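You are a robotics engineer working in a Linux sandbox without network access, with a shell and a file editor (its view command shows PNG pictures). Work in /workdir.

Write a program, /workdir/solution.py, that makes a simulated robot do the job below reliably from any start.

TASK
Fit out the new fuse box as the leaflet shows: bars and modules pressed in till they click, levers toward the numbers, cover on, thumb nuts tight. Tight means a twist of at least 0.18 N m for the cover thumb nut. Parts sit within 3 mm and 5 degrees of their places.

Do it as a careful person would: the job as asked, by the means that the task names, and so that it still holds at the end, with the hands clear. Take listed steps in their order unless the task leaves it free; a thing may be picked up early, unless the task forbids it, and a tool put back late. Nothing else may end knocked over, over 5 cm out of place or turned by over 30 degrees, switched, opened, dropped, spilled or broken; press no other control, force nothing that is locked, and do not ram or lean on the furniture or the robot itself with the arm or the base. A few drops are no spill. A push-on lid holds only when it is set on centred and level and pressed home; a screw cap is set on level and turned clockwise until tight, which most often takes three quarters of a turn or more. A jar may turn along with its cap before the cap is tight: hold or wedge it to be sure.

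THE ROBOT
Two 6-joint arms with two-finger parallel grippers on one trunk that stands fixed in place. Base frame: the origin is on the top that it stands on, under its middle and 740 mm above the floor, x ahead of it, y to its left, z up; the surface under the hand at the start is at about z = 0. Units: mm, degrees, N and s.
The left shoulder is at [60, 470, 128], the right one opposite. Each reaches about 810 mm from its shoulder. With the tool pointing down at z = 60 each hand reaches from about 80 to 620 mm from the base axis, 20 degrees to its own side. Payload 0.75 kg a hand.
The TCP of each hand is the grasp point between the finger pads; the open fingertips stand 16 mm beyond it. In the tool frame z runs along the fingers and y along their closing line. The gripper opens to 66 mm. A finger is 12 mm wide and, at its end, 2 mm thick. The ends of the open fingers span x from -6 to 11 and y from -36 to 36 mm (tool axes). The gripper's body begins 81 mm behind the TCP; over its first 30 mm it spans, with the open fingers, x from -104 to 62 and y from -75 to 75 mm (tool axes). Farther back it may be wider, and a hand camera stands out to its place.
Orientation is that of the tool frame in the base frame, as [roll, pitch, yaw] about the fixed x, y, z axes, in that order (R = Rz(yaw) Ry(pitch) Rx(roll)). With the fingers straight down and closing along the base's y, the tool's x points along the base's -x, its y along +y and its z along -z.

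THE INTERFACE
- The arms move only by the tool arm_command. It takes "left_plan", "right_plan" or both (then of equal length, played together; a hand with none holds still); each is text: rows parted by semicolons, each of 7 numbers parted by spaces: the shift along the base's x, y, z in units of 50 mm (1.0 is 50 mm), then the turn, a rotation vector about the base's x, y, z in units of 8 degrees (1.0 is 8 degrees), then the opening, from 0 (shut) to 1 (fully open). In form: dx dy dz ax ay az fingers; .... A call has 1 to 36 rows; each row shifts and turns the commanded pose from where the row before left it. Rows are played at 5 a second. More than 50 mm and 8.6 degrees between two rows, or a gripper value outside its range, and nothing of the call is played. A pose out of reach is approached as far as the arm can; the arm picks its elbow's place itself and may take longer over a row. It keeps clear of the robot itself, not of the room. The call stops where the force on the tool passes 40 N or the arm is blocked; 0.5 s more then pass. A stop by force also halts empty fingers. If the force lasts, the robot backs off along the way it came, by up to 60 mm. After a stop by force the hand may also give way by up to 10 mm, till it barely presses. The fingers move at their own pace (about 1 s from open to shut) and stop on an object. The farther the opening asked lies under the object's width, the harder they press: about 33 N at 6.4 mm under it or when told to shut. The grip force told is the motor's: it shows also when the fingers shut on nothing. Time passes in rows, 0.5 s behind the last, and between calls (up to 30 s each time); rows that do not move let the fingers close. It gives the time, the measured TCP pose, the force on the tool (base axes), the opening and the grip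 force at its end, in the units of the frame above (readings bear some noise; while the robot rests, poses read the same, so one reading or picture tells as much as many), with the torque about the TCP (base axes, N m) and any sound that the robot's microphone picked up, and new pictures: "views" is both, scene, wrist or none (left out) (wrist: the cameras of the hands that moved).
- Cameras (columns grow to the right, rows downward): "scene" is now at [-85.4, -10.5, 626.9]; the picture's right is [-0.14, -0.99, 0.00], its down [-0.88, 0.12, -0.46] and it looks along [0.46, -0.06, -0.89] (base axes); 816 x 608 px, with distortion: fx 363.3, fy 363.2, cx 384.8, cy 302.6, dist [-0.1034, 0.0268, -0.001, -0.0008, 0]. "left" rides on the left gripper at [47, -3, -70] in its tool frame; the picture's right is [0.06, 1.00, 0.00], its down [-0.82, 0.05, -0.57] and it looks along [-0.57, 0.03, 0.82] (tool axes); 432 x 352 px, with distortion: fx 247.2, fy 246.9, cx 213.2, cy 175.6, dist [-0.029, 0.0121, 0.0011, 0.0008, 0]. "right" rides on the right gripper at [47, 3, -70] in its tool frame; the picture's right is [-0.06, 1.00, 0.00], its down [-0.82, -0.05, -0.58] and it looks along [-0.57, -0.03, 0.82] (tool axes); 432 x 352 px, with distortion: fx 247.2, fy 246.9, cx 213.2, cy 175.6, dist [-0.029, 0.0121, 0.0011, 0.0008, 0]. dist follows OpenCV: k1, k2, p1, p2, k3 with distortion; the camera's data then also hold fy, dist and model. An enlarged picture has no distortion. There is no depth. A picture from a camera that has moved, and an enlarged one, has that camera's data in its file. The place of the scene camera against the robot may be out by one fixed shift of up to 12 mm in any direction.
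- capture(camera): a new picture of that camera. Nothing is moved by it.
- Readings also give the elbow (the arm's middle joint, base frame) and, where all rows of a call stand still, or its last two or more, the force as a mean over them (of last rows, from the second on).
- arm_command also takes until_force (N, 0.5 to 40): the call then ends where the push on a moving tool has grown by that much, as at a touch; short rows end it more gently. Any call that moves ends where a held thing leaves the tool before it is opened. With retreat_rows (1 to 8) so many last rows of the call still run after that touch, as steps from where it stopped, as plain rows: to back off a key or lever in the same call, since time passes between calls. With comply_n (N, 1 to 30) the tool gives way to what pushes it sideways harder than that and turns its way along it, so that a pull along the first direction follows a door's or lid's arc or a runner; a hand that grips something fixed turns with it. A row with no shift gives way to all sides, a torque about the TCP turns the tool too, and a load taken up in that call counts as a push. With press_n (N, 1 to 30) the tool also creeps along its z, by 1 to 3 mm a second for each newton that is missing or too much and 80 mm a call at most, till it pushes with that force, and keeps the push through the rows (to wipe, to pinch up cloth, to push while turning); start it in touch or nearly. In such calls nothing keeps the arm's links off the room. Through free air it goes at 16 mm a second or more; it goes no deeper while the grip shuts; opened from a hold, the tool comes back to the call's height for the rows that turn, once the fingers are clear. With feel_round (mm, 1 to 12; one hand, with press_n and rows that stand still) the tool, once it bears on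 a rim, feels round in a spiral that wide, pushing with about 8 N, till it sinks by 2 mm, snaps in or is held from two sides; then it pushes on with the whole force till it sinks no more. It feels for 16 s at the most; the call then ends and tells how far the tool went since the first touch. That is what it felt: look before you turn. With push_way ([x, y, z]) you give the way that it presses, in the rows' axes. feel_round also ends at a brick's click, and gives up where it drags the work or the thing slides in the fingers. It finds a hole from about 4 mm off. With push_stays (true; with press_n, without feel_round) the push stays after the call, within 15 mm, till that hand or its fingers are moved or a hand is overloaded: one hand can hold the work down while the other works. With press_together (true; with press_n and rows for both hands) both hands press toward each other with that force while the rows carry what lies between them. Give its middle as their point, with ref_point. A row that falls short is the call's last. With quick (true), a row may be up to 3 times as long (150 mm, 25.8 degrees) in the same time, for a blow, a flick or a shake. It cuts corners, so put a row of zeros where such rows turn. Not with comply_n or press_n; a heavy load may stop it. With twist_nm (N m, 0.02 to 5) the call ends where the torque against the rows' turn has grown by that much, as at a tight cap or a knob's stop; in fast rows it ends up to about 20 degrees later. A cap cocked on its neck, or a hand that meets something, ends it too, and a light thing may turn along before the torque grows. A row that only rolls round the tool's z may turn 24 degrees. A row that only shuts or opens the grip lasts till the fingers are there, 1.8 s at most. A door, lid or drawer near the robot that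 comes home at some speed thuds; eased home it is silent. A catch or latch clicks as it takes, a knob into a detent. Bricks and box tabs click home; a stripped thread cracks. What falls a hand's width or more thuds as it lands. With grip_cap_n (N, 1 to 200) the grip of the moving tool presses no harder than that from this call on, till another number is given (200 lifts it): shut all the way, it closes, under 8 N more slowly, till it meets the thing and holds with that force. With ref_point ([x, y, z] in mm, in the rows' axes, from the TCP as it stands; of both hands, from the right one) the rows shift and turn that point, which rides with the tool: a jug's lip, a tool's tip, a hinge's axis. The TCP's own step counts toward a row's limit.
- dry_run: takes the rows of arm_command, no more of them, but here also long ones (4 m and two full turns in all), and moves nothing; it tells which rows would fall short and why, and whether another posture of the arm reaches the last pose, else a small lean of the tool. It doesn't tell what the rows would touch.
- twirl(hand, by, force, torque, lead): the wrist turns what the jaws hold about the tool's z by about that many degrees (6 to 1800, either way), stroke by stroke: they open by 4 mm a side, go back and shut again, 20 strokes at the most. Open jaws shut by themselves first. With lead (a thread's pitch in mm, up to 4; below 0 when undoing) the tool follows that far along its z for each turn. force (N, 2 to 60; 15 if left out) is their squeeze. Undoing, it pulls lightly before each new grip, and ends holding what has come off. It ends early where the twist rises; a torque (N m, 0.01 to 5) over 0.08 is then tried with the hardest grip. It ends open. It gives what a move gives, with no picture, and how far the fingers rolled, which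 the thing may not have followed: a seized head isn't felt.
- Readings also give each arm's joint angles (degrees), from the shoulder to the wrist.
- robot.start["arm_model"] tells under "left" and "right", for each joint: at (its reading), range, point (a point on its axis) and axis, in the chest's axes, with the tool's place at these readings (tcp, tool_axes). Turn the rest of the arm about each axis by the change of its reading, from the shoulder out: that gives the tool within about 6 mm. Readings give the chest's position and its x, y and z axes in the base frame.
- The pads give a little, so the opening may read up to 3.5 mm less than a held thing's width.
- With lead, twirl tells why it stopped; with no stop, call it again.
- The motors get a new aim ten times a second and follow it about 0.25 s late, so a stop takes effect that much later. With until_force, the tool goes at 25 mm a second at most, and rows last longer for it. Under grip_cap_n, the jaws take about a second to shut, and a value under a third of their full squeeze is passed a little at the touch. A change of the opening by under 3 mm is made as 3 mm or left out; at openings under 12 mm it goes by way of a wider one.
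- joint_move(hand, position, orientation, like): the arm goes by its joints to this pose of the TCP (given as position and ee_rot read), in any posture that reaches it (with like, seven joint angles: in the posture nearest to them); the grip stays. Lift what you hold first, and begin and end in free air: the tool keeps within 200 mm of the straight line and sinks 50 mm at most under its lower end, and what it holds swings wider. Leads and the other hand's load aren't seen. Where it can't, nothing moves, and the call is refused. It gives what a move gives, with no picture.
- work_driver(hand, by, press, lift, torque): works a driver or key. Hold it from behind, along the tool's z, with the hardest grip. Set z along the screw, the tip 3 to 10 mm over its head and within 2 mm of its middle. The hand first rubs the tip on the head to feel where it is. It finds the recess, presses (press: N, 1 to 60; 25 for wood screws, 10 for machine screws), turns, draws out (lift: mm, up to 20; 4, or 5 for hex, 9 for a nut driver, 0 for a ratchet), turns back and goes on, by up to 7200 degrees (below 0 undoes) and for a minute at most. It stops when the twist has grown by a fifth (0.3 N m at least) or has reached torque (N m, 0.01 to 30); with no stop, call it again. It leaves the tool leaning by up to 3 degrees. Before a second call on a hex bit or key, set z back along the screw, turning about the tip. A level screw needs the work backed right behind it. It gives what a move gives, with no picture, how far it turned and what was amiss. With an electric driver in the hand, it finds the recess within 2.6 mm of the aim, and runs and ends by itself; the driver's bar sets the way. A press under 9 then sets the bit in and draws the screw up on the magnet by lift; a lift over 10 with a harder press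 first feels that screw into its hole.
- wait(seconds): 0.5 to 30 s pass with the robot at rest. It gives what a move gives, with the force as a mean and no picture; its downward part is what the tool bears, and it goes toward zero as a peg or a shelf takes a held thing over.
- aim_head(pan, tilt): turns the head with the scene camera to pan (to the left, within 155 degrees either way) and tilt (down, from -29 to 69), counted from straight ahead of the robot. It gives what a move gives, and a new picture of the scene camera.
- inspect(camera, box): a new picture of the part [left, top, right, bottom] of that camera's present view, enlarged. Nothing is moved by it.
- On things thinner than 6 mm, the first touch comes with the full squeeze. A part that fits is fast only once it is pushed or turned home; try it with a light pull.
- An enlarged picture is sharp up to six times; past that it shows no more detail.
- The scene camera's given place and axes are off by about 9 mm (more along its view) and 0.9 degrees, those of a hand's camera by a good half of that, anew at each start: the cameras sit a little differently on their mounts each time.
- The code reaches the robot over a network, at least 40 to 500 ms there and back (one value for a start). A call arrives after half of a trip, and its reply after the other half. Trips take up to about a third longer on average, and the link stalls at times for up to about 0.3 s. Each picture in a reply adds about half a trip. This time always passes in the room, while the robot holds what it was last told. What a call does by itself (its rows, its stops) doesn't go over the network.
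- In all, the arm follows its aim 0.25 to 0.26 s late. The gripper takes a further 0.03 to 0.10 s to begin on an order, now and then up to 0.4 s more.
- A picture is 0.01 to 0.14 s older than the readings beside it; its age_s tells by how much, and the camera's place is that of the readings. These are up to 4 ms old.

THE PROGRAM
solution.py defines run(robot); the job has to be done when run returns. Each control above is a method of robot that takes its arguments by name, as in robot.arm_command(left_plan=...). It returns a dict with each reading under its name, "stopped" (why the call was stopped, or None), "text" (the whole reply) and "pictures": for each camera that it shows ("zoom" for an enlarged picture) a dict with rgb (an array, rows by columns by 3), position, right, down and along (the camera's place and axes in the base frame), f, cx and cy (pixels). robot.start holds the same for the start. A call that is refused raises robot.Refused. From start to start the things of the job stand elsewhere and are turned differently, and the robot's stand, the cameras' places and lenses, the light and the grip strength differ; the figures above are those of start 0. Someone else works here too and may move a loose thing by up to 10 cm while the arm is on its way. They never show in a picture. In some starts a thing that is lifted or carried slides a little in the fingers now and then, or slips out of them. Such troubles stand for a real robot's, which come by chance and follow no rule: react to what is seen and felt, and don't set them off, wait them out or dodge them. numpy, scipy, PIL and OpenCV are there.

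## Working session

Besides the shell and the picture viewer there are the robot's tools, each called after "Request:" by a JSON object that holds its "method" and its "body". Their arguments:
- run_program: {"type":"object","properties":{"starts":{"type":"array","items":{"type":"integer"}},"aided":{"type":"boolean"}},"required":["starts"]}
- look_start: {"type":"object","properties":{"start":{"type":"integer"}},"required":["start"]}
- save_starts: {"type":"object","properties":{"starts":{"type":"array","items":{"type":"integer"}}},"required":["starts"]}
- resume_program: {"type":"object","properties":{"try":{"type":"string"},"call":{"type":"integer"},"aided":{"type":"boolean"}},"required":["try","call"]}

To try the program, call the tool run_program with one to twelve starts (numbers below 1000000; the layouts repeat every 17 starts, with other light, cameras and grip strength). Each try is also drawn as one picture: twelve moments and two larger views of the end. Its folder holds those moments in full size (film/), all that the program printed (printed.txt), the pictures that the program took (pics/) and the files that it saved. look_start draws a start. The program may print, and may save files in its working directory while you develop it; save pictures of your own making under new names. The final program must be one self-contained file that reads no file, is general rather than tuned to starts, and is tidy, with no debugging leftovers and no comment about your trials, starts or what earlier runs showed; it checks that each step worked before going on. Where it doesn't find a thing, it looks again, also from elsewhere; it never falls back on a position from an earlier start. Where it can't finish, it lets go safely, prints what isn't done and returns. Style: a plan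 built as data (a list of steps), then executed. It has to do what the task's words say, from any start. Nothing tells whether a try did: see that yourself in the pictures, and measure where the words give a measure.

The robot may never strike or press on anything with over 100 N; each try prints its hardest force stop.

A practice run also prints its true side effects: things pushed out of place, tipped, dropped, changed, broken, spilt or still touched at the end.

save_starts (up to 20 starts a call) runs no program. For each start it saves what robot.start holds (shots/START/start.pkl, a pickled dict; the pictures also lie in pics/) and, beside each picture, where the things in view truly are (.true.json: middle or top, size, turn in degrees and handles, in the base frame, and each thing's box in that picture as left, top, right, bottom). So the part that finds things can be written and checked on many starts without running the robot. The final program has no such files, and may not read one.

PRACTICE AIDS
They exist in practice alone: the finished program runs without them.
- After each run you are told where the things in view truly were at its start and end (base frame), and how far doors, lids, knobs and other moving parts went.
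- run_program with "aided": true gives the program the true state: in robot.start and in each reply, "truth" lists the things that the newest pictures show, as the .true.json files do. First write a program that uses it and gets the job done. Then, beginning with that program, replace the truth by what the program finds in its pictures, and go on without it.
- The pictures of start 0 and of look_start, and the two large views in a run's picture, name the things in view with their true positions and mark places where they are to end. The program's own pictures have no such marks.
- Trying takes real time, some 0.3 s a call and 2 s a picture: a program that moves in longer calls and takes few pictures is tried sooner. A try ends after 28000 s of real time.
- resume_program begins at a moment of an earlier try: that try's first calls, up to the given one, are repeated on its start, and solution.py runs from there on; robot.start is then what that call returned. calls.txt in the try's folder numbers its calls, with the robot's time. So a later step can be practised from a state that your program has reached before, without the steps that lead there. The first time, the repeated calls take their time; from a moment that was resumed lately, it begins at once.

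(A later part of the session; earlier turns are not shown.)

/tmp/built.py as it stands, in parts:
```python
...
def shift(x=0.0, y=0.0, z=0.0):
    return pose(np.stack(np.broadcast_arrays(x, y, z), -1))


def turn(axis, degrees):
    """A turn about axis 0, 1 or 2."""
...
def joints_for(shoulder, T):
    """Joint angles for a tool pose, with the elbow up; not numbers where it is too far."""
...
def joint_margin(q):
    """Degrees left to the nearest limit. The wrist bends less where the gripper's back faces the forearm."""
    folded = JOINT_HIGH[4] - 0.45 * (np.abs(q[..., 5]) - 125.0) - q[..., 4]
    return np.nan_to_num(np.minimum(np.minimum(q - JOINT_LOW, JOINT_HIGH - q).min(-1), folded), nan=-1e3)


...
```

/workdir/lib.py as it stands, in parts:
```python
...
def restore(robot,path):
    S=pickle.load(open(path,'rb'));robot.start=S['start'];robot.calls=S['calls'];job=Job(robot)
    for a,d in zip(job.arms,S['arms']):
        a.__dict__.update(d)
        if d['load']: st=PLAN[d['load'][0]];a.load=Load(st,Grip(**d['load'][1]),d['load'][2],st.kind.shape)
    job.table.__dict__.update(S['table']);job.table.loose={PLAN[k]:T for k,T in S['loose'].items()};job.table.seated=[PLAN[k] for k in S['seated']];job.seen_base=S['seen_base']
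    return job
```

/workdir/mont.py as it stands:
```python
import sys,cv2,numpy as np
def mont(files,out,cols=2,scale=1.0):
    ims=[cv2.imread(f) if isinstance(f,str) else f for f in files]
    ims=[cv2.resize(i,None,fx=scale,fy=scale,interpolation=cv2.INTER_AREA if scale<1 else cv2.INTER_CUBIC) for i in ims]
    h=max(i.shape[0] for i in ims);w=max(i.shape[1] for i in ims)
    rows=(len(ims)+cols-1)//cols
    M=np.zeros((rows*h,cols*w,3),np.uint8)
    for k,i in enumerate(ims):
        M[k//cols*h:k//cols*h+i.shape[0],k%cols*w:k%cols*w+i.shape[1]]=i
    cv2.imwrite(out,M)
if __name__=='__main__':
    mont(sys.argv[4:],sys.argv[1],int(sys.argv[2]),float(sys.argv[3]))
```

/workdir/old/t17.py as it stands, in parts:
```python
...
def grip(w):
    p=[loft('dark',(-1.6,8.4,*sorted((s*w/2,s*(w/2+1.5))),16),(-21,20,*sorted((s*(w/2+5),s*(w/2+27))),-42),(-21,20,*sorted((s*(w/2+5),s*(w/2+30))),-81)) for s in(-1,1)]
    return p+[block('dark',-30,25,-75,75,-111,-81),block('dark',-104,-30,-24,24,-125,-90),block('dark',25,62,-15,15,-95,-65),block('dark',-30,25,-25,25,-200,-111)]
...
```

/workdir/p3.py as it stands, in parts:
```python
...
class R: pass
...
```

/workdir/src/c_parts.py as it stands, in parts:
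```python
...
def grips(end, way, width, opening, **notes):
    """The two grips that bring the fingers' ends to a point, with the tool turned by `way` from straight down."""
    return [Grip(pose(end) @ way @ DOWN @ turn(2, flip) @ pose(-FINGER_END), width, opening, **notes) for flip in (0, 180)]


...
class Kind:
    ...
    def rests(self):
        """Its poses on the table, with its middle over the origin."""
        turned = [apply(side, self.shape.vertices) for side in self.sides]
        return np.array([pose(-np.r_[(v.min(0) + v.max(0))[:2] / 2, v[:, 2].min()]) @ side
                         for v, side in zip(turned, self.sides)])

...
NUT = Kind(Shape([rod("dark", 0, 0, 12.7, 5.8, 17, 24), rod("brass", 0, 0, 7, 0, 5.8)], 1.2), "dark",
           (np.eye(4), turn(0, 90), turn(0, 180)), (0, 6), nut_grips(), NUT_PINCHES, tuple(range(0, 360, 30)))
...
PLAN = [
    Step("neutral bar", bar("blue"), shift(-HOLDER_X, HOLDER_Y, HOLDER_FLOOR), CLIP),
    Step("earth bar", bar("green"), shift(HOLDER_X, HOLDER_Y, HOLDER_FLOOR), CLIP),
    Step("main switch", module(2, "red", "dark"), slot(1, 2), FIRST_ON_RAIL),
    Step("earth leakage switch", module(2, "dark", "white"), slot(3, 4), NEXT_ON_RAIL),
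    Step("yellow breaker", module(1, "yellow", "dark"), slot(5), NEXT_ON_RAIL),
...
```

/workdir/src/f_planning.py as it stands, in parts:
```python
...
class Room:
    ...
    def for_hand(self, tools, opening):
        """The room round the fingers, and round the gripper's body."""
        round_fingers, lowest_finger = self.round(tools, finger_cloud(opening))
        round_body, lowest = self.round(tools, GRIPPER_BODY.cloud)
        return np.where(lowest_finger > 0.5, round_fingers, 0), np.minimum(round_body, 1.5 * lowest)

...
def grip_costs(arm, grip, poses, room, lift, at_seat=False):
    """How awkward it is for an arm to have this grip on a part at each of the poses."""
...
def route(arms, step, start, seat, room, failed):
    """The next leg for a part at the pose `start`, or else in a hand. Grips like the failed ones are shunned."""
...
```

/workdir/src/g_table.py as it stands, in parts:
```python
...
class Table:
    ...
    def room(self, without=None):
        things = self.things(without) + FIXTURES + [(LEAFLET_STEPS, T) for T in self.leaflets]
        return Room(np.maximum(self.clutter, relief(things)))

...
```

Request:
{"method": "run_program", "body": {"starts": [119,107,112,113,115]}}

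```text
start 119: the program ran to its end; ended at 1641 s after 989 calls; force stops 0; side effects: none; picture: runs/034_start119/film.png
truly, at the start (base frame, mm): fuse box base middle [234.0, -80.0, 42.0], turned -91.0 degrees; fuse box cover middle [150.0, 215.0, 31.0], turned -86.0 degrees; neutral terminal bar middle [395.0, -48.0, 7.0], turned 124.0 degrees; earth terminal bar middle [473.0, 334.0, 7.0], turned 86.0 degrees; main switch middle [304.0, -294.0, 18.0], turned 148.0 degrees; earth leakage switch middle [391.0, -489.0, 18.0], turned 101.0 degrees; circuit breaker middle [97.0, -312.0, 37.0], turned -114.0 degrees; circuit breaker middle [200.0, -252.0, 37.0], turned -87.0 degrees; circuit breaker middle [236.0, -506.0, 37.0], turned -88.0 degrees; circuit breaker middle [197.0, -334.0, 37.0], turned -69.0 degrees; circuit breaker middle [297.0, -389.0, 37.0], turned -91.0 degrees; blank module middle [450.0, -374.0, 9.0], turned 148.0 degrees; cover thumb nut middle [350.0, 102.0, 9.0], turned 132.0 degrees; cover thumb nut middle [393.0, -138.0, 9.0], turned 147.0 degrees; fuse box leaflet middle [539.0, -55.0, 133.0], turned -90.0 degrees; line cleat middle [320.0, 375.0, 13.0], turned -84.0 degrees
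truly, at the end (base frame, mm): fuse box base middle [235.0, -79.0, 42.0], turned -91.0 degrees; fuse box cover middle [234.0, -78.0, 62.0], turned -91.0 degrees; neutral terminal bar middle [297.0, -33.0, 48.0], turned -91.0 degrees; main switch middle [236.0, -6.0, 61.0], turned -91.0 degrees; earth leakage switch middle [235.0, -43.0, 61.0], turned -91.0 degrees; circuit breaker middle [235.0, -70.0, 61.0], turned -91.0 degrees; circuit breaker middle [235.0, -88.0, 61.0], turned -91.0 degrees; circuit breaker middle [235.0, -106.0, 62.0], turned -91.0 degrees; circuit breaker middle [234.0, -124.0, 61.0], turned -91.0 degrees; circuit breaker middle [234.0, -142.0, 61.0], turned -90.0 degrees; blank module middle [234.0, -160.0, 58.0], turned -90.0 degrees; cover thumb nut middle [176.0, 20.0, 84.0], turned -26.0 degrees; cover thumb nut middle [174.0, -176.0, 83.0], turned 73.0 degrees; wing nut middle [390.0, 520.0, 11.0], turned -70.0 degrees; pulley bracket leaflet middle [539.0, 750.0, 133.0], turned -90.0 degrees; wing nut middle [330.0, 550.0, 11.0], turned -78.0 degrees

start 107: the program ran to its end; ended at 1357 s after 971 calls; force stops 0; side effects: none; picture: runs/034_start107/film.png
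truly, at the start (base frame, mm): fuse box base middle [204.0, 68.0, 42.0], turned -174.0 degrees; fuse box cover middle [330.0, 384.0, 31.0], turned -172.0 degrees; neutral terminal bar middle [419.0, 49.0, 7.0], turned 162.0 degrees; earth terminal bar middle [543.0, 399.0, 7.0], turned -128.0 degrees; main switch middle [416.0, -50.0, 37.0], turned -103.0 degrees; earth leakage switch middle [314.0, -401.0, 18.0], turned -19.0 degrees; circuit breaker middle [151.0, -123.0, 37.0], turned -84.0 degrees; circuit breaker middle [284.0, -82.0, 37.0], turned -113.0 degrees; circuit breaker middle [187.0, -225.0, 37.0], turned -95.0 degrees; circuit breaker middle [298.0, -165.0, 37.0], turned -53.0 degrees; circuit breaker middle [177.0, -300.0, 37.0], turned -60.0 degrees; blank module middle [436.0, -286.0, 9.0], turned -143.0 degrees; cover thumb nut middle [337.0, -238.0, 9.0], turned 15.0 degrees; cover thumb nut middle [389.0, 239.0, 9.0], turned 123.0 degrees; fuse box leaflet middle [594.0, 100.0, 133.0], turned -89.0 degrees; line cleat middle [370.0, 525.0, 13.0], turned -84.0 degrees
truly, at the end (base frame, mm): fuse box base middle [204.0, 68.0, 42.0], turned -174.0 degrees; fuse box cover middle [204.0, 69.0, 62.0], turned -174.0 degrees; neutral terminal bar middle [256.0, 12.0, 48.0], turned 6.0 degrees; main switch middle [275.0, 76.0, 61.0], turned -174.0 degrees; earth leakage switch middle [240.0, 72.0, 61.0], turned -174.0 degrees; circuit breaker middle [213.0, 70.0, 61.0], turned -174.0 degrees; circuit breaker middle [195.0, 68.0, 61.0], turned -174.0 degrees; circuit breaker middle [177.0, 66.0, 61.0], turned -174.0 degrees; circuit breaker middle [160.0, 64.0, 61.0], turned -174.0 degrees; circuit breaker middle [142.0, 62.0, 61.0], turned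 -174.0 degrees; blank module middle [124.0, 60.0, 57.0], turned -174.0 degrees; cover thumb nut middle [296.0, 138.0, 83.0], turned -15.0 degrees; cover thumb nut middle [389.0, 239.0, 9.0], turned 123.0 degrees; gearbox leaflet middle [509.0, -675.0, 133.0], turned -90.0 degrees; line cleat middle [370.0, 525.0, 13.0], turned -84.0 degrees; gearbox thumb nut middle [270.0, -652.0, 53.0], turned -90.0 degrees
Stopped: the second thumb nut is not fitted: no grip brings it toward its seat. Not done: second thumb nut.

start 112: the program ran to its end; ended at 1663 s after 1187 calls; force stops 0; side effects: none; picture: runs/034_start112/film.png
truly, at the start (base frame, mm): fuse box base middle [218.0, -38.0, 42.0], turned 1.0 degrees; fuse box cover middle [178.0, 239.0, 31.0], turned -81.0 degrees; neutral terminal bar middle [599.0, 286.0, 7.0], turned 84.0 degrees; earth terminal bar middle [364.0, 284.0, 7.0], turned -148.0 degrees; main switch middle [415.0, -265.0, 18.0], turned -66.0 degrees; earth leakage switch middle [552.0, -373.0, 18.0], turned 159.0 degrees; circuit breaker middle [226.0, -318.0, 37.0], turned -91.0 degrees; circuit breaker middle [207.0, -197.0, 37.0], turned -96.0 degrees; circuit breaker middle [252.0, -443.0, 37.0], turned -107.0 degrees; circuit breaker middle [260.0, -256.0, 37.0], turned -124.0 degrees; circuit breaker middle [263.0, -385.0, 37.0], turned -70.0 degrees; blank module middle [441.0, -498.0, 9.0], turned -170.0 degrees; cover thumb nut middle [451.0, 130.0, 9.0], turned 0.0 degrees; cover thumb nut middle [330.0, -215.0, 9.0], turned 113.0 degrees; fuse box leaflet middle [590.0, -18.0, 133.0], turned -91.0 degrees; stripped gear middle [220.0, -560.0, 10.0], turned -90.0 degrees
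truly, at the end (base frame, mm): fuse box base middle [218.0, -39.0, 42.0], turned 1.0 degrees; fuse box cover middle [217.0, -39.0, 62.0], turned 0.0 degrees; earth terminal bar middle [263.0, 23.0, 48.0], turned -179.0 degrees; main switch middle [146.0, -40.0, 61.0], turned 1.0 degrees; earth leakage switch middle [182.0, -40.0, 61.0], turned 1.0 degrees; circuit breaker middle [209.0, -39.0, 61.0], turned 1.0 degrees; circuit breaker middle [227.0, -39.0, 62.0], turned 1.0 degrees; circuit breaker middle [245.0, -39.0, 61.0], turned 1.0 degrees; circuit breaker middle [263.0, -39.0, 61.0], turned 1.0 degrees; circuit breaker middle [281.0, -39.0, 62.0], turned 1.0 degrees; blank module middle [299.0, -38.0, 57.0], turned 1.0 degrees; cover thumb nut middle [121.0, -100.0, 83.0], turned -137.0 degrees; cover thumb nut middle [316.0, -98.0, 83.0], turned -95.0 degrees; wing nut middle [380.0, 525.0, 11.0], turned -98.0 degrees; wing nut middle [440.0, 570.0, 11.0], turned -70.0 degrees; wing nut middle [380.0, 600.0, 11.0], turned -78.0 degrees

start 113: the program ran to its end; ended at 1806 s after 1163 calls; force stops 0; side effects: none; picture: runs/034_start113/film.png
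truly, at the start (base frame, mm): fuse box base middle [263.0, -1.0, 42.0], turned 83.0 degrees; fuse box cover middle [299.0, 276.0, 31.0], turned 174.0 degrees; neutral terminal bar middle [494.0, 257.0, 7.0], turned -70.0 degrees; earth terminal bar middle [596.0, 271.0, 7.0], turned 160.0 degrees; main switch middle [387.0, -296.0, 18.0], turned -111.0 degrees; earth leakage switch middle [543.0, -351.0, 18.0], turned -50.0 degrees; circuit breaker middle [271.0, -323.0, 37.0], turned -100.0 degrees; circuit breaker middle [168.0, -221.0, 37.0], turned -102.0 degrees; circuit breaker middle [372.0, -461.0, 37.0], turned -117.0 degrees; circuit breaker middle [332.0, -177.0, 37.0], turned -84.0 degrees; circuit breaker middle [134.0, -360.0, 37.0], turned -113.0 degrees; blank module middle [236.0, -454.0, 9.0], turned 49.0 degrees; cover thumb nut middle [446.0, 44.0, 9.0], turned 120.0 degrees; cover thumb nut middle [432.0, -196.0, 9.0], turned -113.0 degrees; fuse box leaflet middle [596.0, -18.0, 133.0], turned -90.0 degrees; line cleat middle [370.0, 425.0, 13.0], turned -84.0 degrees
truly, at the end (base frame, mm): fuse box base middle [262.0, -1.0, 42.0], turned 83.0 degrees; fuse box cover middle [262.0, 0.0, 62.0], turned 83.0 degrees; earth terminal bar middle [207.0, 52.0, 48.0], turned 83.0 degrees; main switch middle [254.0, -73.0, 61.0], turned 83.0 degrees; earth leakage switch middle [258.0, -37.0, 61.0], turned 83.0 degrees; circuit breaker middle [261.0, -10.0, 61.0], turned 83.0 degrees; circuit breaker middle [263.0, 8.0, 61.0], turned 83.0 degrees; circuit breaker middle [265.0, 25.0, 61.0], turned 83.0 degrees; circuit breaker middle [268.0, 45.0, 61.0], turned 83.0 degrees; circuit breaker middle [270.0, 62.0, 61.0], turned 84.0 degrees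; blank module middle [272.0, 80.0, 57.0], turned 84.0 degrees; cover thumb nut middle [310.0, -105.0, 83.0], turned 36.0 degrees; cover thumb nut middle [409.0, -306.0, 12.0], turned -20.0 degrees; wing nut middle [380.0, 525.0, 11.0], turned -98.0 degrees; wing nut middle [380.0, 600.0, 11.0], turned -78.0 degrees; wing nut middle [440.0, 570.0, 11.0], turned -70.0 degrees
Stopped: the second thumb nut is not fitted: no grip brings it toward its seat. Not done: second thumb nut.

start 115: the program ran to its end; ended at 1613 s after 1067 calls; force stops 0; side effects: none; picture: runs/034_start115/film.png
truly, at the start (base frame, mm): fuse box base middle [198.0, -52.0, 42.0], turned -90.0 degrees; fuse box cover middle [110.0, 251.0, 31.0], turned -161.0 degrees; neutral terminal bar middle [586.0, 323.0, 7.0], turned -72.0 degrees; earth terminal bar middle [348.0, 225.0, 7.0], turned -74.0 degrees; main switch middle [378.0, -366.0, 18.0], turned -8.0 degrees; earth leakage switch middle [315.0, -501.0, 18.0], turned -101.0 degrees; circuit breaker middle [242.0, -322.0, 37.0], turned -87.0 degrees; circuit breaker middle [217.0, -229.0, 37.0], turned -70.0 degrees; circuit breaker middle [270.0, -426.0, 37.0], turned -98.0 degrees; circuit breaker middle [244.0, -284.0, 37.0], turned -86.0 degrees; circuit breaker middle [203.0, -370.0, 37.0], turned -96.0 degrees; blank module middle [535.0, -286.0, 9.0], turned -151.0 degrees; cover thumb nut middle [416.0, 119.0, 9.0], turned 2.0 degrees; cover thumb nut middle [349.0, 55.0, 9.0], turned -68.0 degrees; fuse box leaflet middle [581.0, 16.0, 133.0], turned -90.0 degrees; line cleat middle [370.0, 425.0, 13.0], turned -84.0 degrees
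truly, at the end (base frame, mm): fuse box base middle [198.0, -52.0, 42.0], turned -90.0 degrees; fuse box cover middle [198.0, -52.0, 62.0], turned -90.0 degrees; earth terminal bar middle [259.0, -98.0, 48.0], turned 90.0 degrees; main switch middle [198.0, 20.0, 61.0], turned -91.0 degrees; earth leakage switch middle [198.0, -16.0, 61.0], turned -91.0 degrees; circuit breaker middle [198.0, -43.0, 61.0], turned -90.0 degrees; circuit breaker middle [198.0, -61.0, 61.0], turned -90.0 degrees; circuit breaker middle [198.0, -79.0, 62.0], turned -90.0 degrees; circuit breaker middle [198.0, -96.0, 61.0], turned -90.0 degrees; circuit breaker middle [198.0, -115.0, 61.0], turned -90.0 degrees; blank module middle [198.0, -133.0, 57.0], turned -90.0 degrees; cover thumb nut middle [138.0, 46.0, 83.0], turned -132.0 degrees; cover thumb nut middle [138.0, -150.0, 83.0], turned -144.0 degrees; wing nut middle [380.0, 525.0, 11.0], turned -98.0 degrees; wing nut middle [440.0, 570.0, 11.0], turned -70.0 degrees; wing nut middle [380.0, 600.0, 11.0], turned -78.0 degrees
```

```bash
cd /workdir; for s in 107 113; do ls runs/034_start$s | head; ls runs/034_start$s/pics | wc -l; tail -60 runs/034_start$s/calls.txt | cut -c1-150; done
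```

```text
calls.txt
film
film.png
pics
printed.txt
solution.py
938
912 1254.5 s arm_command
913 1255.8 s arm_command
914 1265.2 s arm_command
915 1266.4 s arm_command
916 1273.5 s arm_command
917 1273.6 s inspect
918 1275.2 s arm_command
919 1275.3 s inspect
920 1276.6 s arm_command
921 1278.1 s arm_command
922 1280.8 s arm_command
923 1282.1 s arm_command
924 1284.3 s arm_command
925 1284.4 s inspect
926 1285.8 s arm_command
927 1287.0 s arm_command
928 1287.1 s inspect
929 1288.7 s arm_command
930 1289.8 s arm_command
931 1291.1 s arm_command
932 1292.3 s arm_command
933 1293.2 s arm_command
934 1293.3 s inspect
935 1294.5 s arm_command
936 1304.0 s arm_command
937 1304.0 s inspect
938 1304.2 s inspect
939 1305.7 s inspect
940 1306.0 s inspect
941 1306.1 s inspect
942 1311.8 s inspect
943 1312.0 s inspect
944 1313.2 s inspect
945 1313.5 s inspect
946 1313.7 s inspect
947 1320.4 s inspect
948 1320.6 s inspect
949 1321.9 s inspect
950 1322.2 s inspect
951 1322.4 s inspect
952 1329.0 s inspect
953 1329.2 s inspect
954 1330.4 s inspect
955 1330.8 s inspect
956 1331.0 s inspect
957 1337.2 s inspect
958 1337.4 s inspect
959 1338.8 s inspect
960 1339.1 s inspect
961 1339.4 s inspect
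962 1345.7 s inspect
963 1346.1 s inspect
964 1347.4 s inspect
965 1347.7 s inspect
966 1347.9 s inspect
967 1355.3 s inspect
968 1355.5 s inspect
969 1356.8 s inspect
970 1357.0 s inspect
971 1357.2 s inspect
calls.txt
film
film.png
pics
printed.txt
solution.py
1158
1104 1712.0 s inspect
1105 1713.7 s arm_command
1106 1722.9 s arm_command
1107 1724.2 s arm_command
1108 1731.4 s arm_command
1109 1731.6 s inspect
1110 1733.2 s arm_command
1111 1733.4 s inspect
1112 1735.2 s arm_command
1113 1736.8 s arm_command
1114 1738.2 s arm_command
1115 1739.7 s arm_command
1116 1739.9 s inspect
1117 1741.5 s arm_command
1118 1742.8 s arm_command
1119 1744.2 s arm_command
1120 1744.4 s inspect
1121 1746.0 s arm_command
1122 1747.5 s arm_command
1123 1748.8 s arm_command
1124 1750.2 s arm_command
1125 1751.1 s arm_command
1126 1751.3 s inspect
1127 1752.7 s arm_command
1128 1760.5 s arm_command
1129 1760.7 s inspect
1130 1761.0 s inspect
1131 1763.0 s inspect
1132 1763.5 s inspect
1133 1763.8 s inspect
1134 1768.1 s inspect
1135 1768.4 s inspect
1136 1770.0 s inspect
1137 1770.5 s inspect
1138 1770.9 s inspect
1139 1775.2 s inspect
1140 1775.6 s inspect
1141 1777.1 s inspect
1142 1777.6 s inspect
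1143 1778.0 s inspect
1144 1782.2 s inspect
1145 1782.6 s inspect
1146 1784.2 s inspect
1147 1784.7 s inspect
1148 1785.0 s inspect
1149 1789.4 s inspect
1150 1789.8 s inspect
1151 1791.4 s inspect
1152 1791.9 s inspect
1153 1792.3 s inspect
1154 1796.5 s inspect
1155 1796.9 s inspect
1156 1798.4 s inspect
1157 1798.9 s inspect
1158 1799.3 s inspect
1159 1803.4 s inspect
1160 1803.8 s inspect
1161 1805.2 s inspect
1162 1805.7 s inspect
1163 1806.1 s inspect
```

View /workdir/runs/034_start107/film.png

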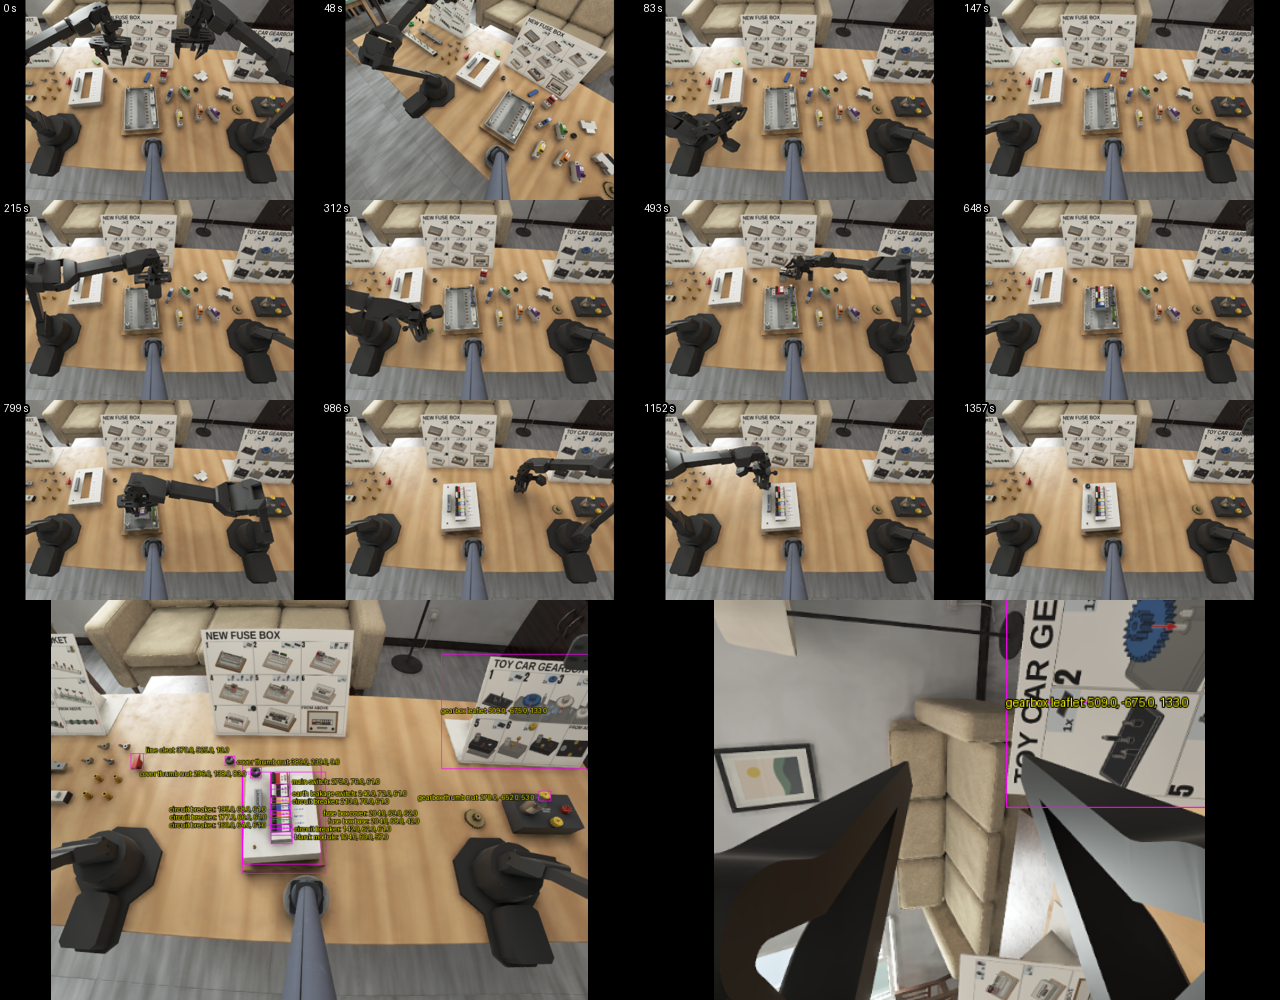

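View /workdir/runs/034_start113/film.png

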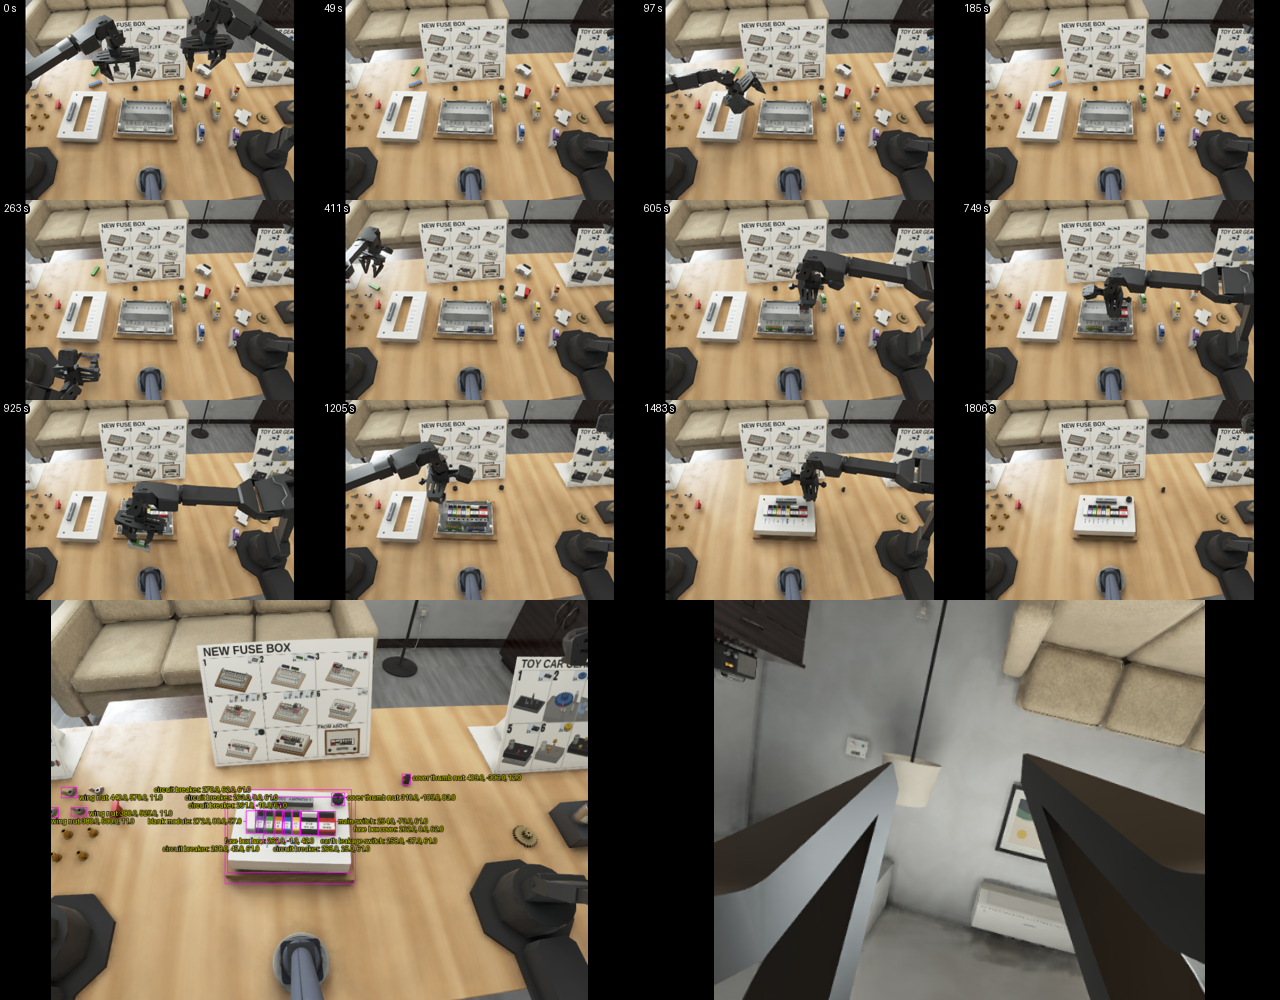

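```bash
cd /workdir; cat lib.py; cat p3.py | head -60; ls runs/034_start107/pics | head -30; cat runs/034_start107/pics/$(ls runs/034_start107/pics | grep json | sed -n 5p); ls runs/034_start113/film
```

```text
"""dev: load the sources into one namespace"""
import os;os.environ['OPENBLAS_NUM_THREADS']='1'
import glob,pickle,time,sys
for f in sorted(glob.glob('/workdir/src/*.py')): exec(compile(open(f).read(),f,'exec'))
from mont import mont
cv2.setNumThreads(1)
np.set_printoptions(suppress=True,linewidth=2000,precision=2)
def draw(view,things,scale=2,crop=None,others=(),r=12):
    im=cv2.resize(view.rgb[:,:,::-1],None,fx=scale,fy=scale,interpolation=cv2.INTER_CUBIC)
    for k,(sh,T) in enumerate(things):
        o=Outline(view,sh,T,[t for t in things if t[1] is not T]+list(others),5000)
        for u,v in (o.pixels+0.5)*scale-0.5: cv2.circle(im,(int(u*16),int(v*16)),r,[(255,0,255),(0,255,0),(255,128,0),(0,0,255)][k%4],-1,cv2.LINE_AA,4)
    if crop is not None:
        sh,T=things[0];uv=view.project(apply(T,sh.vertices))*scale;a=np.maximum(uv.min(0)-crop,0).astype(int);b=(uv.max(0)+crop).astype(int)
        im=im[a[1]:b[1],a[0]:b[0]]
    return im
def oldlog(s): return pickle.load(open(sorted(glob.glob(f'/workdir/runs/0[01]?_start{s}/log.pkl'))[-1],'rb'))
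KINDS={s.name:s.kind for s in PLAN}
TN={'neutral terminal bar':['neutral bar'],'earth terminal bar':['earth bar'],'main switch':['main switch'],'earth leakage switch':['earth leakage switch'],'blank module':['blank module'],'fuse box cover':['cover'],
    'circuit breaker':[c+' breaker' for c in ('yellow','blue','orange','green','purple')],'cover thumb nut':['first thumb nut','second thumb nut'],'fuse box base':['base'],'fuse box leaflet':['leaflet']}
KINDS['base']=BASE;KINDS['leaflet']=LEAFLET
def truth_poses(truth):
    out={};cnt={}
    for t in truth:
        if t['name'] not in TN: continue
        k=cnt.get(t['name'],0);cnt[t['name']]=k+1;n=TN[t['name']][k];kind=KINDS[n];x,y,z=t['centre'];yaw=t['yaw']
        if t['tilt']<45: T=shift(x,y,t['foot_top_z'][0])@turn(2,yaw)
        elif 'bar' in n: T=shift(x,y,z)@turn(2,yaw)@turn(0,90)@shift(z=-11.5)
        else: T=shift(x,y,z)@turn(2,yaw+180)@turn(1,-90)@shift(z=-t['size'][2]/2)
        out[n]=T
    return out
class FakeRobot:
    def __init__(s,n):
        d=glob.glob(f'/workdir/runs/01[23]_start{n}')[0];s.S=pickle.load(open(d+'/survey.pkl','rb'));s.start=s.S['start'];s.big=cv2.imread(d+'/big.jpg')[:,:,::-1];s.n=0
        s.arms=[Arm(s,h) for h in('left','right')]
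        for a in s.arms: a.reply=s.S['reply']
        s.truth=truth_poses(s.start['truth'])
    def inspect(s,camera,box):
        s.n+=1
        if box[2]-box[0]>800: return {'pictures':{'zoom':s.S['full']}}
        c=s.start['pictures']['scene'];Kb=s.S['Kb'];l,t,r,b=box
        p=cv2.undistortPoints(np.array([[[l,t],[r,t],[l,b],[r,b]]],float),np.array([[c['f'],0,c['cx']],[0,c['f'],c['cy']],[0,0,1]]),c['dist'],P=Kb)[:,0] if 0 else cv2.undistortPoints(np.array([[l,t],[r,t],[l,b],[r,b]],float)[:,None],np.array([[c['f'],0,c['cx']],[0,c['f'],c['cy']],[0,0,1]]),c['dist'],P=Kb)[:,0]
        lo,hi=p.min(0),p.max(0);k=816/(hi-lo)[0]
        im=cv2.warpAffine(s.big,np.array([[k,0,-lo[0]*k],[0,k,-lo[1]*k]]),(816,606))
        return {'pictures':{'zoom':dict(s.S['full'],rgb=im,f=Kb[0,0]*k,cx=(Kb[0,2]-lo[0])*k,cy=(Kb[1,2]-lo[1])*k)}}
SURV=[34,36,38,40,41,42,44,47,48,50]
NOTE={'n':0,'robot':None,'quiet':False}
def note(*a,view=None,draw=None,**k):
    NOTE['n']+=1;r=NOTE['robot']
    line=' '.join(('%.2f'%x if isinstance(x,float) else str(np.round(x,1)) if isinstance(x,np.ndarray) else str(x)) for x in a)
    if r is None:
        if not NOTE['quiet']: print(line)
        return
    with open('log.txt','a') as f: f.write('%d c%d t%.0f %s\n'%(NOTE['n'],r.calls,r.time,line))
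    if view is not None:
        cv2.imwrite('n%04d.jpg'%NOTE['n'],globals()['draw'](view,draw or [],2,r=12),[cv2.IMWRITE_JPEG_QUALITY,85])
        pickle.dump(dict(png=cv2.imencode('.png',view.rgb)[1],f=view.f,centre=view.centre,T=view.T,poses=[T for _,T in draw or []]),open('n%04d.pkl'%NOTE['n'],'wb'))
def noted(path):
    d=pickle.load(open(path,'rb'));v=View(dict(rgb=cv2.imdecode(d['png'],1),f=d['f'],cx=d['centre'][0],cy=d['centre'][1]),d['T']);return v,d['poses']
class Spy:
    """counts calls, keeps truth"""
    def __init__(s,robot): s._r=robot;s.calls=0;s.time=robot.start.get('time_s',0);s.start=robot.start;s.Refused=robot.Refused;NOTE['robot']=s
    def __getattr__(s,n):
        def call(**k):
            out=getattr(s._r,n)(**k);s.calls+=1;s.time=out.get('time_s',s.time)
            if 'text' in out and n!='inspect':
                with open('replies.txt','a') as f: f.write('c%d %s %s\n%s\n'%(s.calls,n,{a:(b if not isinstance(b,str) else b.count(';')+1) for a,b in k.items()},out['text']))
            return out
        return call
    def truth(s,cam='scene'): return truth_poses(s.capture(camera=cam).get('truth',[]))
def save(job,tag):
    t=job.table;r=NOTE['robot']
    S=dict(arms=[dict(offsets=a.offsets,shoulder=a.shoulder,mount=a.mount,read_mount=a.read_mount,opening=a.opening,lead=a.lead,reply={k:v for k,v in a.reply.items() if k!='pictures'},
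        caught=a.caught,load=a.load and (PLAN.index(a.load.step),vars(a.load.grip),a.load.in_hand)) for a in job.arms],start=r.start,
        table=dict(correction=t.correction,base=t.base,leaflets=t.leaflets,clutter=t.clutter,pan=t.pan,tilt=t.tilt,pans=t.pans),loose={PLAN.index(s):T for s,T in t.loose.items()},seated=[PLAN.index(s) for s in t.seated],
        calls=r.calls,seen_base=getattr(job,'seen_base',None))
    pickle.dump(S,open(f'state_{tag}.pkl','wb'));note('STATE',tag,'call',r.calls)
def restore(robot,path):
    S=pickle.load(open(path,'rb'));robot.start=S['start'];robot.calls=S['calls'];job=Job(robot)
    for a,d in zip(job.arms,S['arms']):
        a.__dict__.update(d)
        if d['load']: st=PLAN[d['load'][0]];a.load=Load(st,Grip(**d['load'][1]),d['load'][2],st.kind.shape)
    job.table.__dict__.update(S['table']);job.table.loose={PLAN[k]:T for k,T in S['loose'].items()};job.table.seated=[PLAN[k] for k in S['seated']];job.seen_base=S['seen_base']
    return job
from lib import *
class R: pass
def mapimg(t,step=None,extra=()):
    things=t.things()+FIXTURES+[(LEAFLET_STEPS,T) for T in t.leaflets]
    h=relief(things);im=np.dstack([np.clip(h*2.5,0,255),np.clip(h*2.5,0,255),np.clip(np.maximum(h,t.clutter)*2.5,0,255)]).astype(np.uint8)
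    if step is not None: im[relief([(step.kind.shape,t.loose[step])])>0]=(0,255,0)
    return cv2.resize(im[130:440,120:840][::-1,::-1],None,fx=2,fy=2,interpolation=cv2.INTER_NEAREST)
def why(job,st):
    t=job.table;room=t.room(st);T=t.loose[st]
    for arm in job.arms:
        for k,g in enumerate(st.kind.grips):
            tool=(T@g.T)[None];q=joints_for(arm.shoulder,tool);m=joint_margin(q)[0];m2=joint_margin(joints_for(arm.shoulder,raised(tool,45)))[0]
            if tool[0,2,2]<-0.3 and m>-5:
                f,b=room.for_hand(tool,g.opening);print(arm.hand,k,'m %.0f %.0f f %.0f b %.0f fa %.0f'%(m,m2,f[0],b[0],room.for_forearm(arm.shoulder,q)[0]),'cost %.1f'%grip_costs(arm,g,T[None],room,45)[0])
if __name__=='__main__':
    ims=[]
    for run,state,k,at in (('029_start60','0',1,None),('029_start69','8',9,None),('029_start67','6',7,(306,-281,104))):
        r=R();r.Refused=Exception;job=restore(r,f'runs/{run}/state_{state}.pkl');t=job.table;st=PLAN[k]
        if at: t.loose[st]=shift(*at[:2])@turn(2,at[2]+180)@st.kind.rests[1]
        print(run);why(job,st);ims.append(mapimg(t,st))
    mont(ims,'view/a.png',1,0.8)
000_left.json
000_left.png
000_right.json
000_right.png
000_scene.json
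000_scene.png
004_zoom.json
004_zoom.png
005_zoom.json
005_zoom.png
006_zoom.json
006_zoom.png
007_zoom.json
007_zoom.png
008_zoom.json
008_zoom.png
009_zoom.json
009_zoom.png
011_zoom.json
011_zoom.png
012_zoom.json
012_zoom.png
013_zoom.json
013_zoom.png
014_zoom.json
014_zoom.png
015_zoom.json
015_zoom.png
017_zoom.json
017_zoom.png
{"position": [-82.4, 2.6, 628.8], "right": [0.0328, -0.9995, 0.0], "down": [-0.8736, -0.0287, -0.4858], "along": [0.4855, 0.0159, -0.8741], "f": 1291.2, "cx": 515.6, "cy": 198.0, "age_s": 0.066}00_0s.png
01_49s.png
02_97s.png
03_185s.png
04_263s.png
05_411s.png
06_605s.png
07_749s.png
08_925s.png
09_1205s.png
10_1483s.png
11_1806s.png
```

```bash
cd /workdir; cat > p5.py <<'EOF'
from p3 import *
r=R();r.Refused=Exception;job=restore(r,'runs/033_start92/state_11.pkl');t=job.table;st=PLAN[12]
t.clutter[:]=0
for name,base,leaf,nut in (('107',shift(204,68)@turn(2,-174),shift(594,100),shift(389,239)),('113',shift(262,-1)@turn(2,83),shift(596,-18),shift(409,-306)@turn(2,-20+90)@NUT.rests[1]),('113b',shift(262,-1)@turn(2,83),shift(596,-18),shift(409,-306)@turn(2,-20)@NUT.rests[1])):
    t.base=base;t.leaflets=[leaf];t.loose={st:nut};room=t.room(st);seat=base@st.seat
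    print(name,seat[:3,3])
    seats=seat@turn(2,np.array(NUT.symmetries,float))
    for arm in job.arms:
        g=NUT.grips[0]
        c=grip_costs(arm,g,seats,room,35,True);print(arm.hand,c)
        q=joints_for(arm.shoulder,seats@g.T);print(' margin',joint_margin(q));print(' roll',q[:,5]);print(' q',q[0]);print(' body',room.for_hand(seats@g.T,40)[1])
    try:
        l=route(job.arms,st,nut,seat,room,[]);print(l.arm.hand,l.cost,l.final,l.grip.spare,l.to[:3,3],l.to[2,:3])
    except Trouble as e: print(e)
EOF
python p5.py; python mont.py view/m.png 3 1 runs/034_start113/film/08*.png runs/034_start113/film/09*.png runs/034_start113/film/10*.png
```

```text
107 [100.27 117.43  74.2 ]
left [0.16  inf  inf 0.17 0.39 0.2  0.16 0.16 0.16  inf 0.38 0.2 ]
 margin [ 46.98  47.07  47.14  47.17  47.14  47.07  46.98  46.89  18.75 -11.52  17.8   46.89]
 roll [  89.93   60.     30.2     0.47  -29.26  -59.06  -88.98 -119.05 -149.25 -179.52  150.2   120.  ]
 q [-84.07   4.82 110.2   -0.    64.98  89.93]
 body [45.  3.  3. 44. 31. 34. 55. 52. 51. 51. 31. 34.]
right [inf inf inf inf inf inf inf inf inf inf inf inf]
 margin [-1000. -1000. -1000. -1000. -1000. -1000. -1000. -1000. -1000. -1000. -1000. -1000.]
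 roll [nan nan nan nan nan nan nan nan nan nan nan nan]
 q [86.43   nan   nan   nan   nan   nan]
 body [45.  3.  3. 44. 31. 34. 55. 52. 51. 51. 31. 34.]
no grip brings it toward its seat
113 [333.5   88.96  74.2 ]
left [0.49  inf 2.41 0.49 0.5  0.5  0.51 0.51 0.51 0.51 0.5  0.49]
 margin [30.81  0.62  5.6  35.78 45.1  44.76 44.47 44.31 44.33 44.51 44.81 45.15]
 roll [-137.19 -167.38  162.4   132.22  102.12   72.13   42.25   12.44  -17.35  -47.17  -77.07 -107.08]
 q [ -54.19   24.56   81.08    0.     74.36 -137.19]
 body [ 90.  99.  99. 102. 109. 112.  99.  99.  99.  94.  81.  82.]
right [inf inf inf inf inf inf inf inf inf inf inf inf]
 margin [-1000. -1000. -1000. -1000. -1000. -1000. -1000. -1000. -1000. -1000. -1000. -1000.]
 roll [nan nan nan nan nan nan nan nan nan nan nan nan]
 q [64.12   nan   nan   nan   nan   nan]
 body [ 90.  99.  99. 102. 109. 112.  99.  99.  99.  94.  81.  82.]
right 43.21519566753712 False True [124.02 258.41   0.  ] [0. 0. 1.]
113b [333.5   88.96  74.2 ]
left [0.49  inf 2.41 0.49 0.5  0.5  0.51 0.51 0.51 0.51 0.5  0.49]
 margin [30.81  0.62  5.6  35.78 45.1  44.76 44.47 44.31 44.33 44.51 44.81 45.15]
 roll [-137.19 -167.38  162.4   132.22  102.12   72.13   42.25   12.44  -17.35  -47.17  -77.07 -107.08]
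 q [ -54.19   24.56   81.08    0.     74.36 -137.19]
 body [ 90.  99.  99. 102. 109. 112.  99.  99.  99.  94.  81.  82.]
right [inf inf inf inf inf inf inf inf inf inf inf inf]
 margin [-1000. -1000. -1000. -1000. -1000. -1000. -1000. -1000. -1000. -1000. -1000. -1000.]
 roll [nan nan nan nan nan nan nan nan nan nan nan nan]
 q [64.12   nan   nan   nan   nan   nan]
 body [ 90.  99.  99. 102. 109. 112.  99.  99.  99.  94.  81.  82.]
right 31.797649068051594 False False [ 332.82 -321.91    0.  ] [0. 0. 1.]
```

View /workdir/view/m.png

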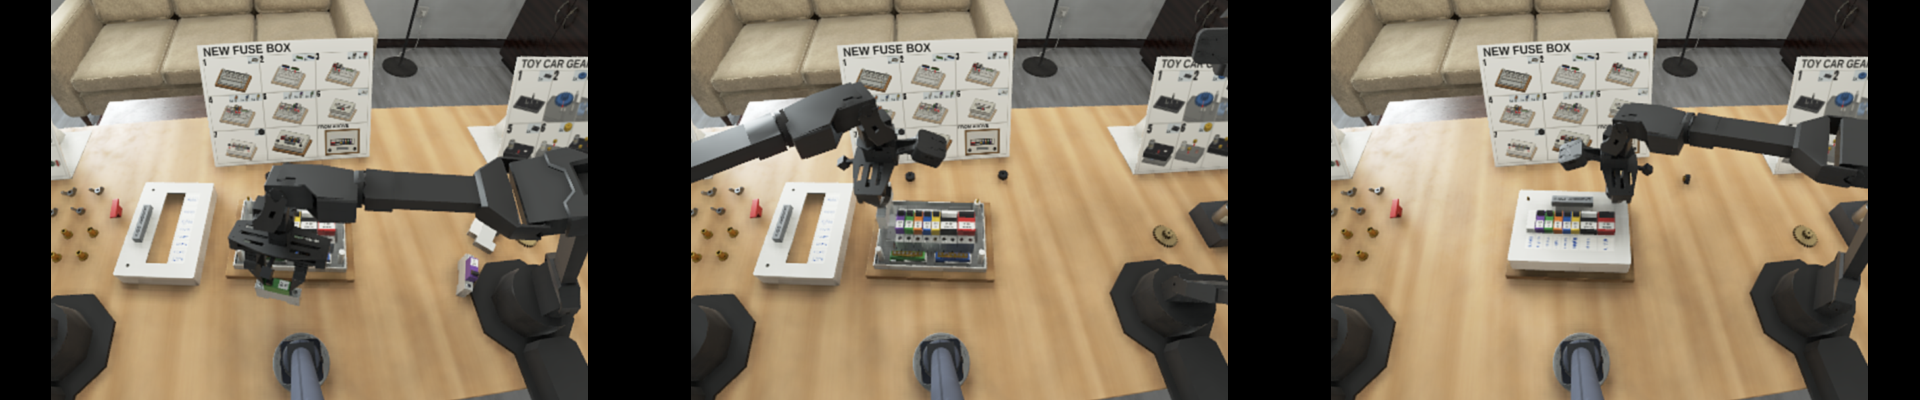

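```bash
cd /workdir/runs/034_start113; ls pics | grep png | tail -30 | tr '\n' ' '; awk '$2>1330 && $2<1500' calls.txt | awk '{printf "%s:%s:%s ", $1,$2,substr($4,1,3)}'
```

```text
956_zoom.png 958_zoom.png 960_zoom.png 962_zoom.png 964_zoom.png 966_zoom.png 968_zoom.png 973_zoom.png 977_zoom.png 978_zoom.png 979_zoom.png 980_zoom.png 982_zoom.png 983_zoom.png 984_zoom.png 985_zoom.png 986_zoom.png 987_zoom.png 988_zoom.png 989_zoom.png 990_zoom.png 991_zoom.png 992_zoom.png 993_zoom.png 994_zoom.png 995_zoom.png 996_zoom.png 997_zoom.png 998_zoom.png 999_zoom.png 918:1330.2:arm 919:1334.4:arm 920:1334.7:ins 921:1335.1:ins 922:1336.5:ins 923:1337.0:ins 924:1337.7:ins 925:1338.2:ins 926:1338.7:ins 927:1339.1:ins 928:1340.2:ins 929:1340.6:ins 930:1341.1:ins 931:1342.5:ins 932:1343.0:ins 933:1343.4:ins 934:1343.8:ins 935:1344.5:ins 936:1346.0:ins 937:1346.4:ins 938:1346.9:ins 939:1347.5:ins 940:1348.1:ins 941:1349.8:ins 942:1353.6:ins 943:1365.5:arm 944:1365.8:ins 945:1367.4:arm 946:1367.7:ins 947:1369.5:arm 948:1369.7:ins 949:1371.4:arm 950:1371.6:ins 951:1373.3:arm 952:1373.5:ins 953:1375.3:arm 954:1375.6:ins 955:1381.1:arm 956:1381.3:ins 957:1383.5:arm 958:1385.3:arm 959:1386.5:arm 960:1387.8:arm 961:1389.2:arm 962:1390.1:arm 963:1390.4:ins 964:1391.8:arm 965:1399.7:arm 966:1399.9:ins 967:1402.1:arm 968:1405.5:arm 969:1405.7:ins 970:1406.1:ins 971:1407.5:ins 972:1408.0:ins 973:1408.3:ins 974:1409.0:ins 975:1409.6:ins 976:1410.6:ins 977:1412.0:ins 978:1413.8:ins 979:1416.3:ins 980:1427.4:arm 981:1427.7:ins 982:1430.0:arm 983:1430.3:ins 984:1432.0:arm 985:1432.2:ins 986:1433.8:arm 987:1435.2:arm 988:1435.4:ins 989:1437.0:arm 990:1437.3:ins 991:1439.1:arm 992:1439.3:ins 993:1442.8:arm 994:1443.0:ins 995:1445.1:arm 996:1446.9:arm 997:1448.0:arm 998:1449.4:arm 999:1450.8:arm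 1000:1451.7:arm 1001:1452.0:ins 1002:1453.3:arm 1003:1461.7:arm 1004:1463.3:arm 1005:1463.5:ins 1006:1465.9:arm 1007:1466.1:ins 1008:1467.9:arm 1009:1468.1:ins 1010:1469.7:arm 1011:1470.0:ins 1012:1471.7:arm 1013:1472.0:ins 1014:1473.7:arm 1015:1473.9:ins 1016:1478.9:arm 1017:1479.2:ins 1018:1481.0:arm 1019:1481.3:ins 1020:1483.0:arm 1021:1483.2:ins 1022:1485.4:arm 1023:1485.7:ins 1024:1493.1:arm 1025:1494.5:arm 
```

```bash
cd /workdir/runs/034_start113; ls pics | grep png | sort -n | tail -8 | tr '\n' ' '; L=$(ls pics | grep png | sort -n | tail -5 | sed 's|^|pics/|'); python ../../mont.py /workdir/view/m.png 3 0.8 $L
```

```text
1219_zoom.png 1220_zoom.png 1221_zoom.png 1222_zoom.png 1223_zoom.png 1224_zoom.png 1225_zoom.png 1226_zoom.png 
```

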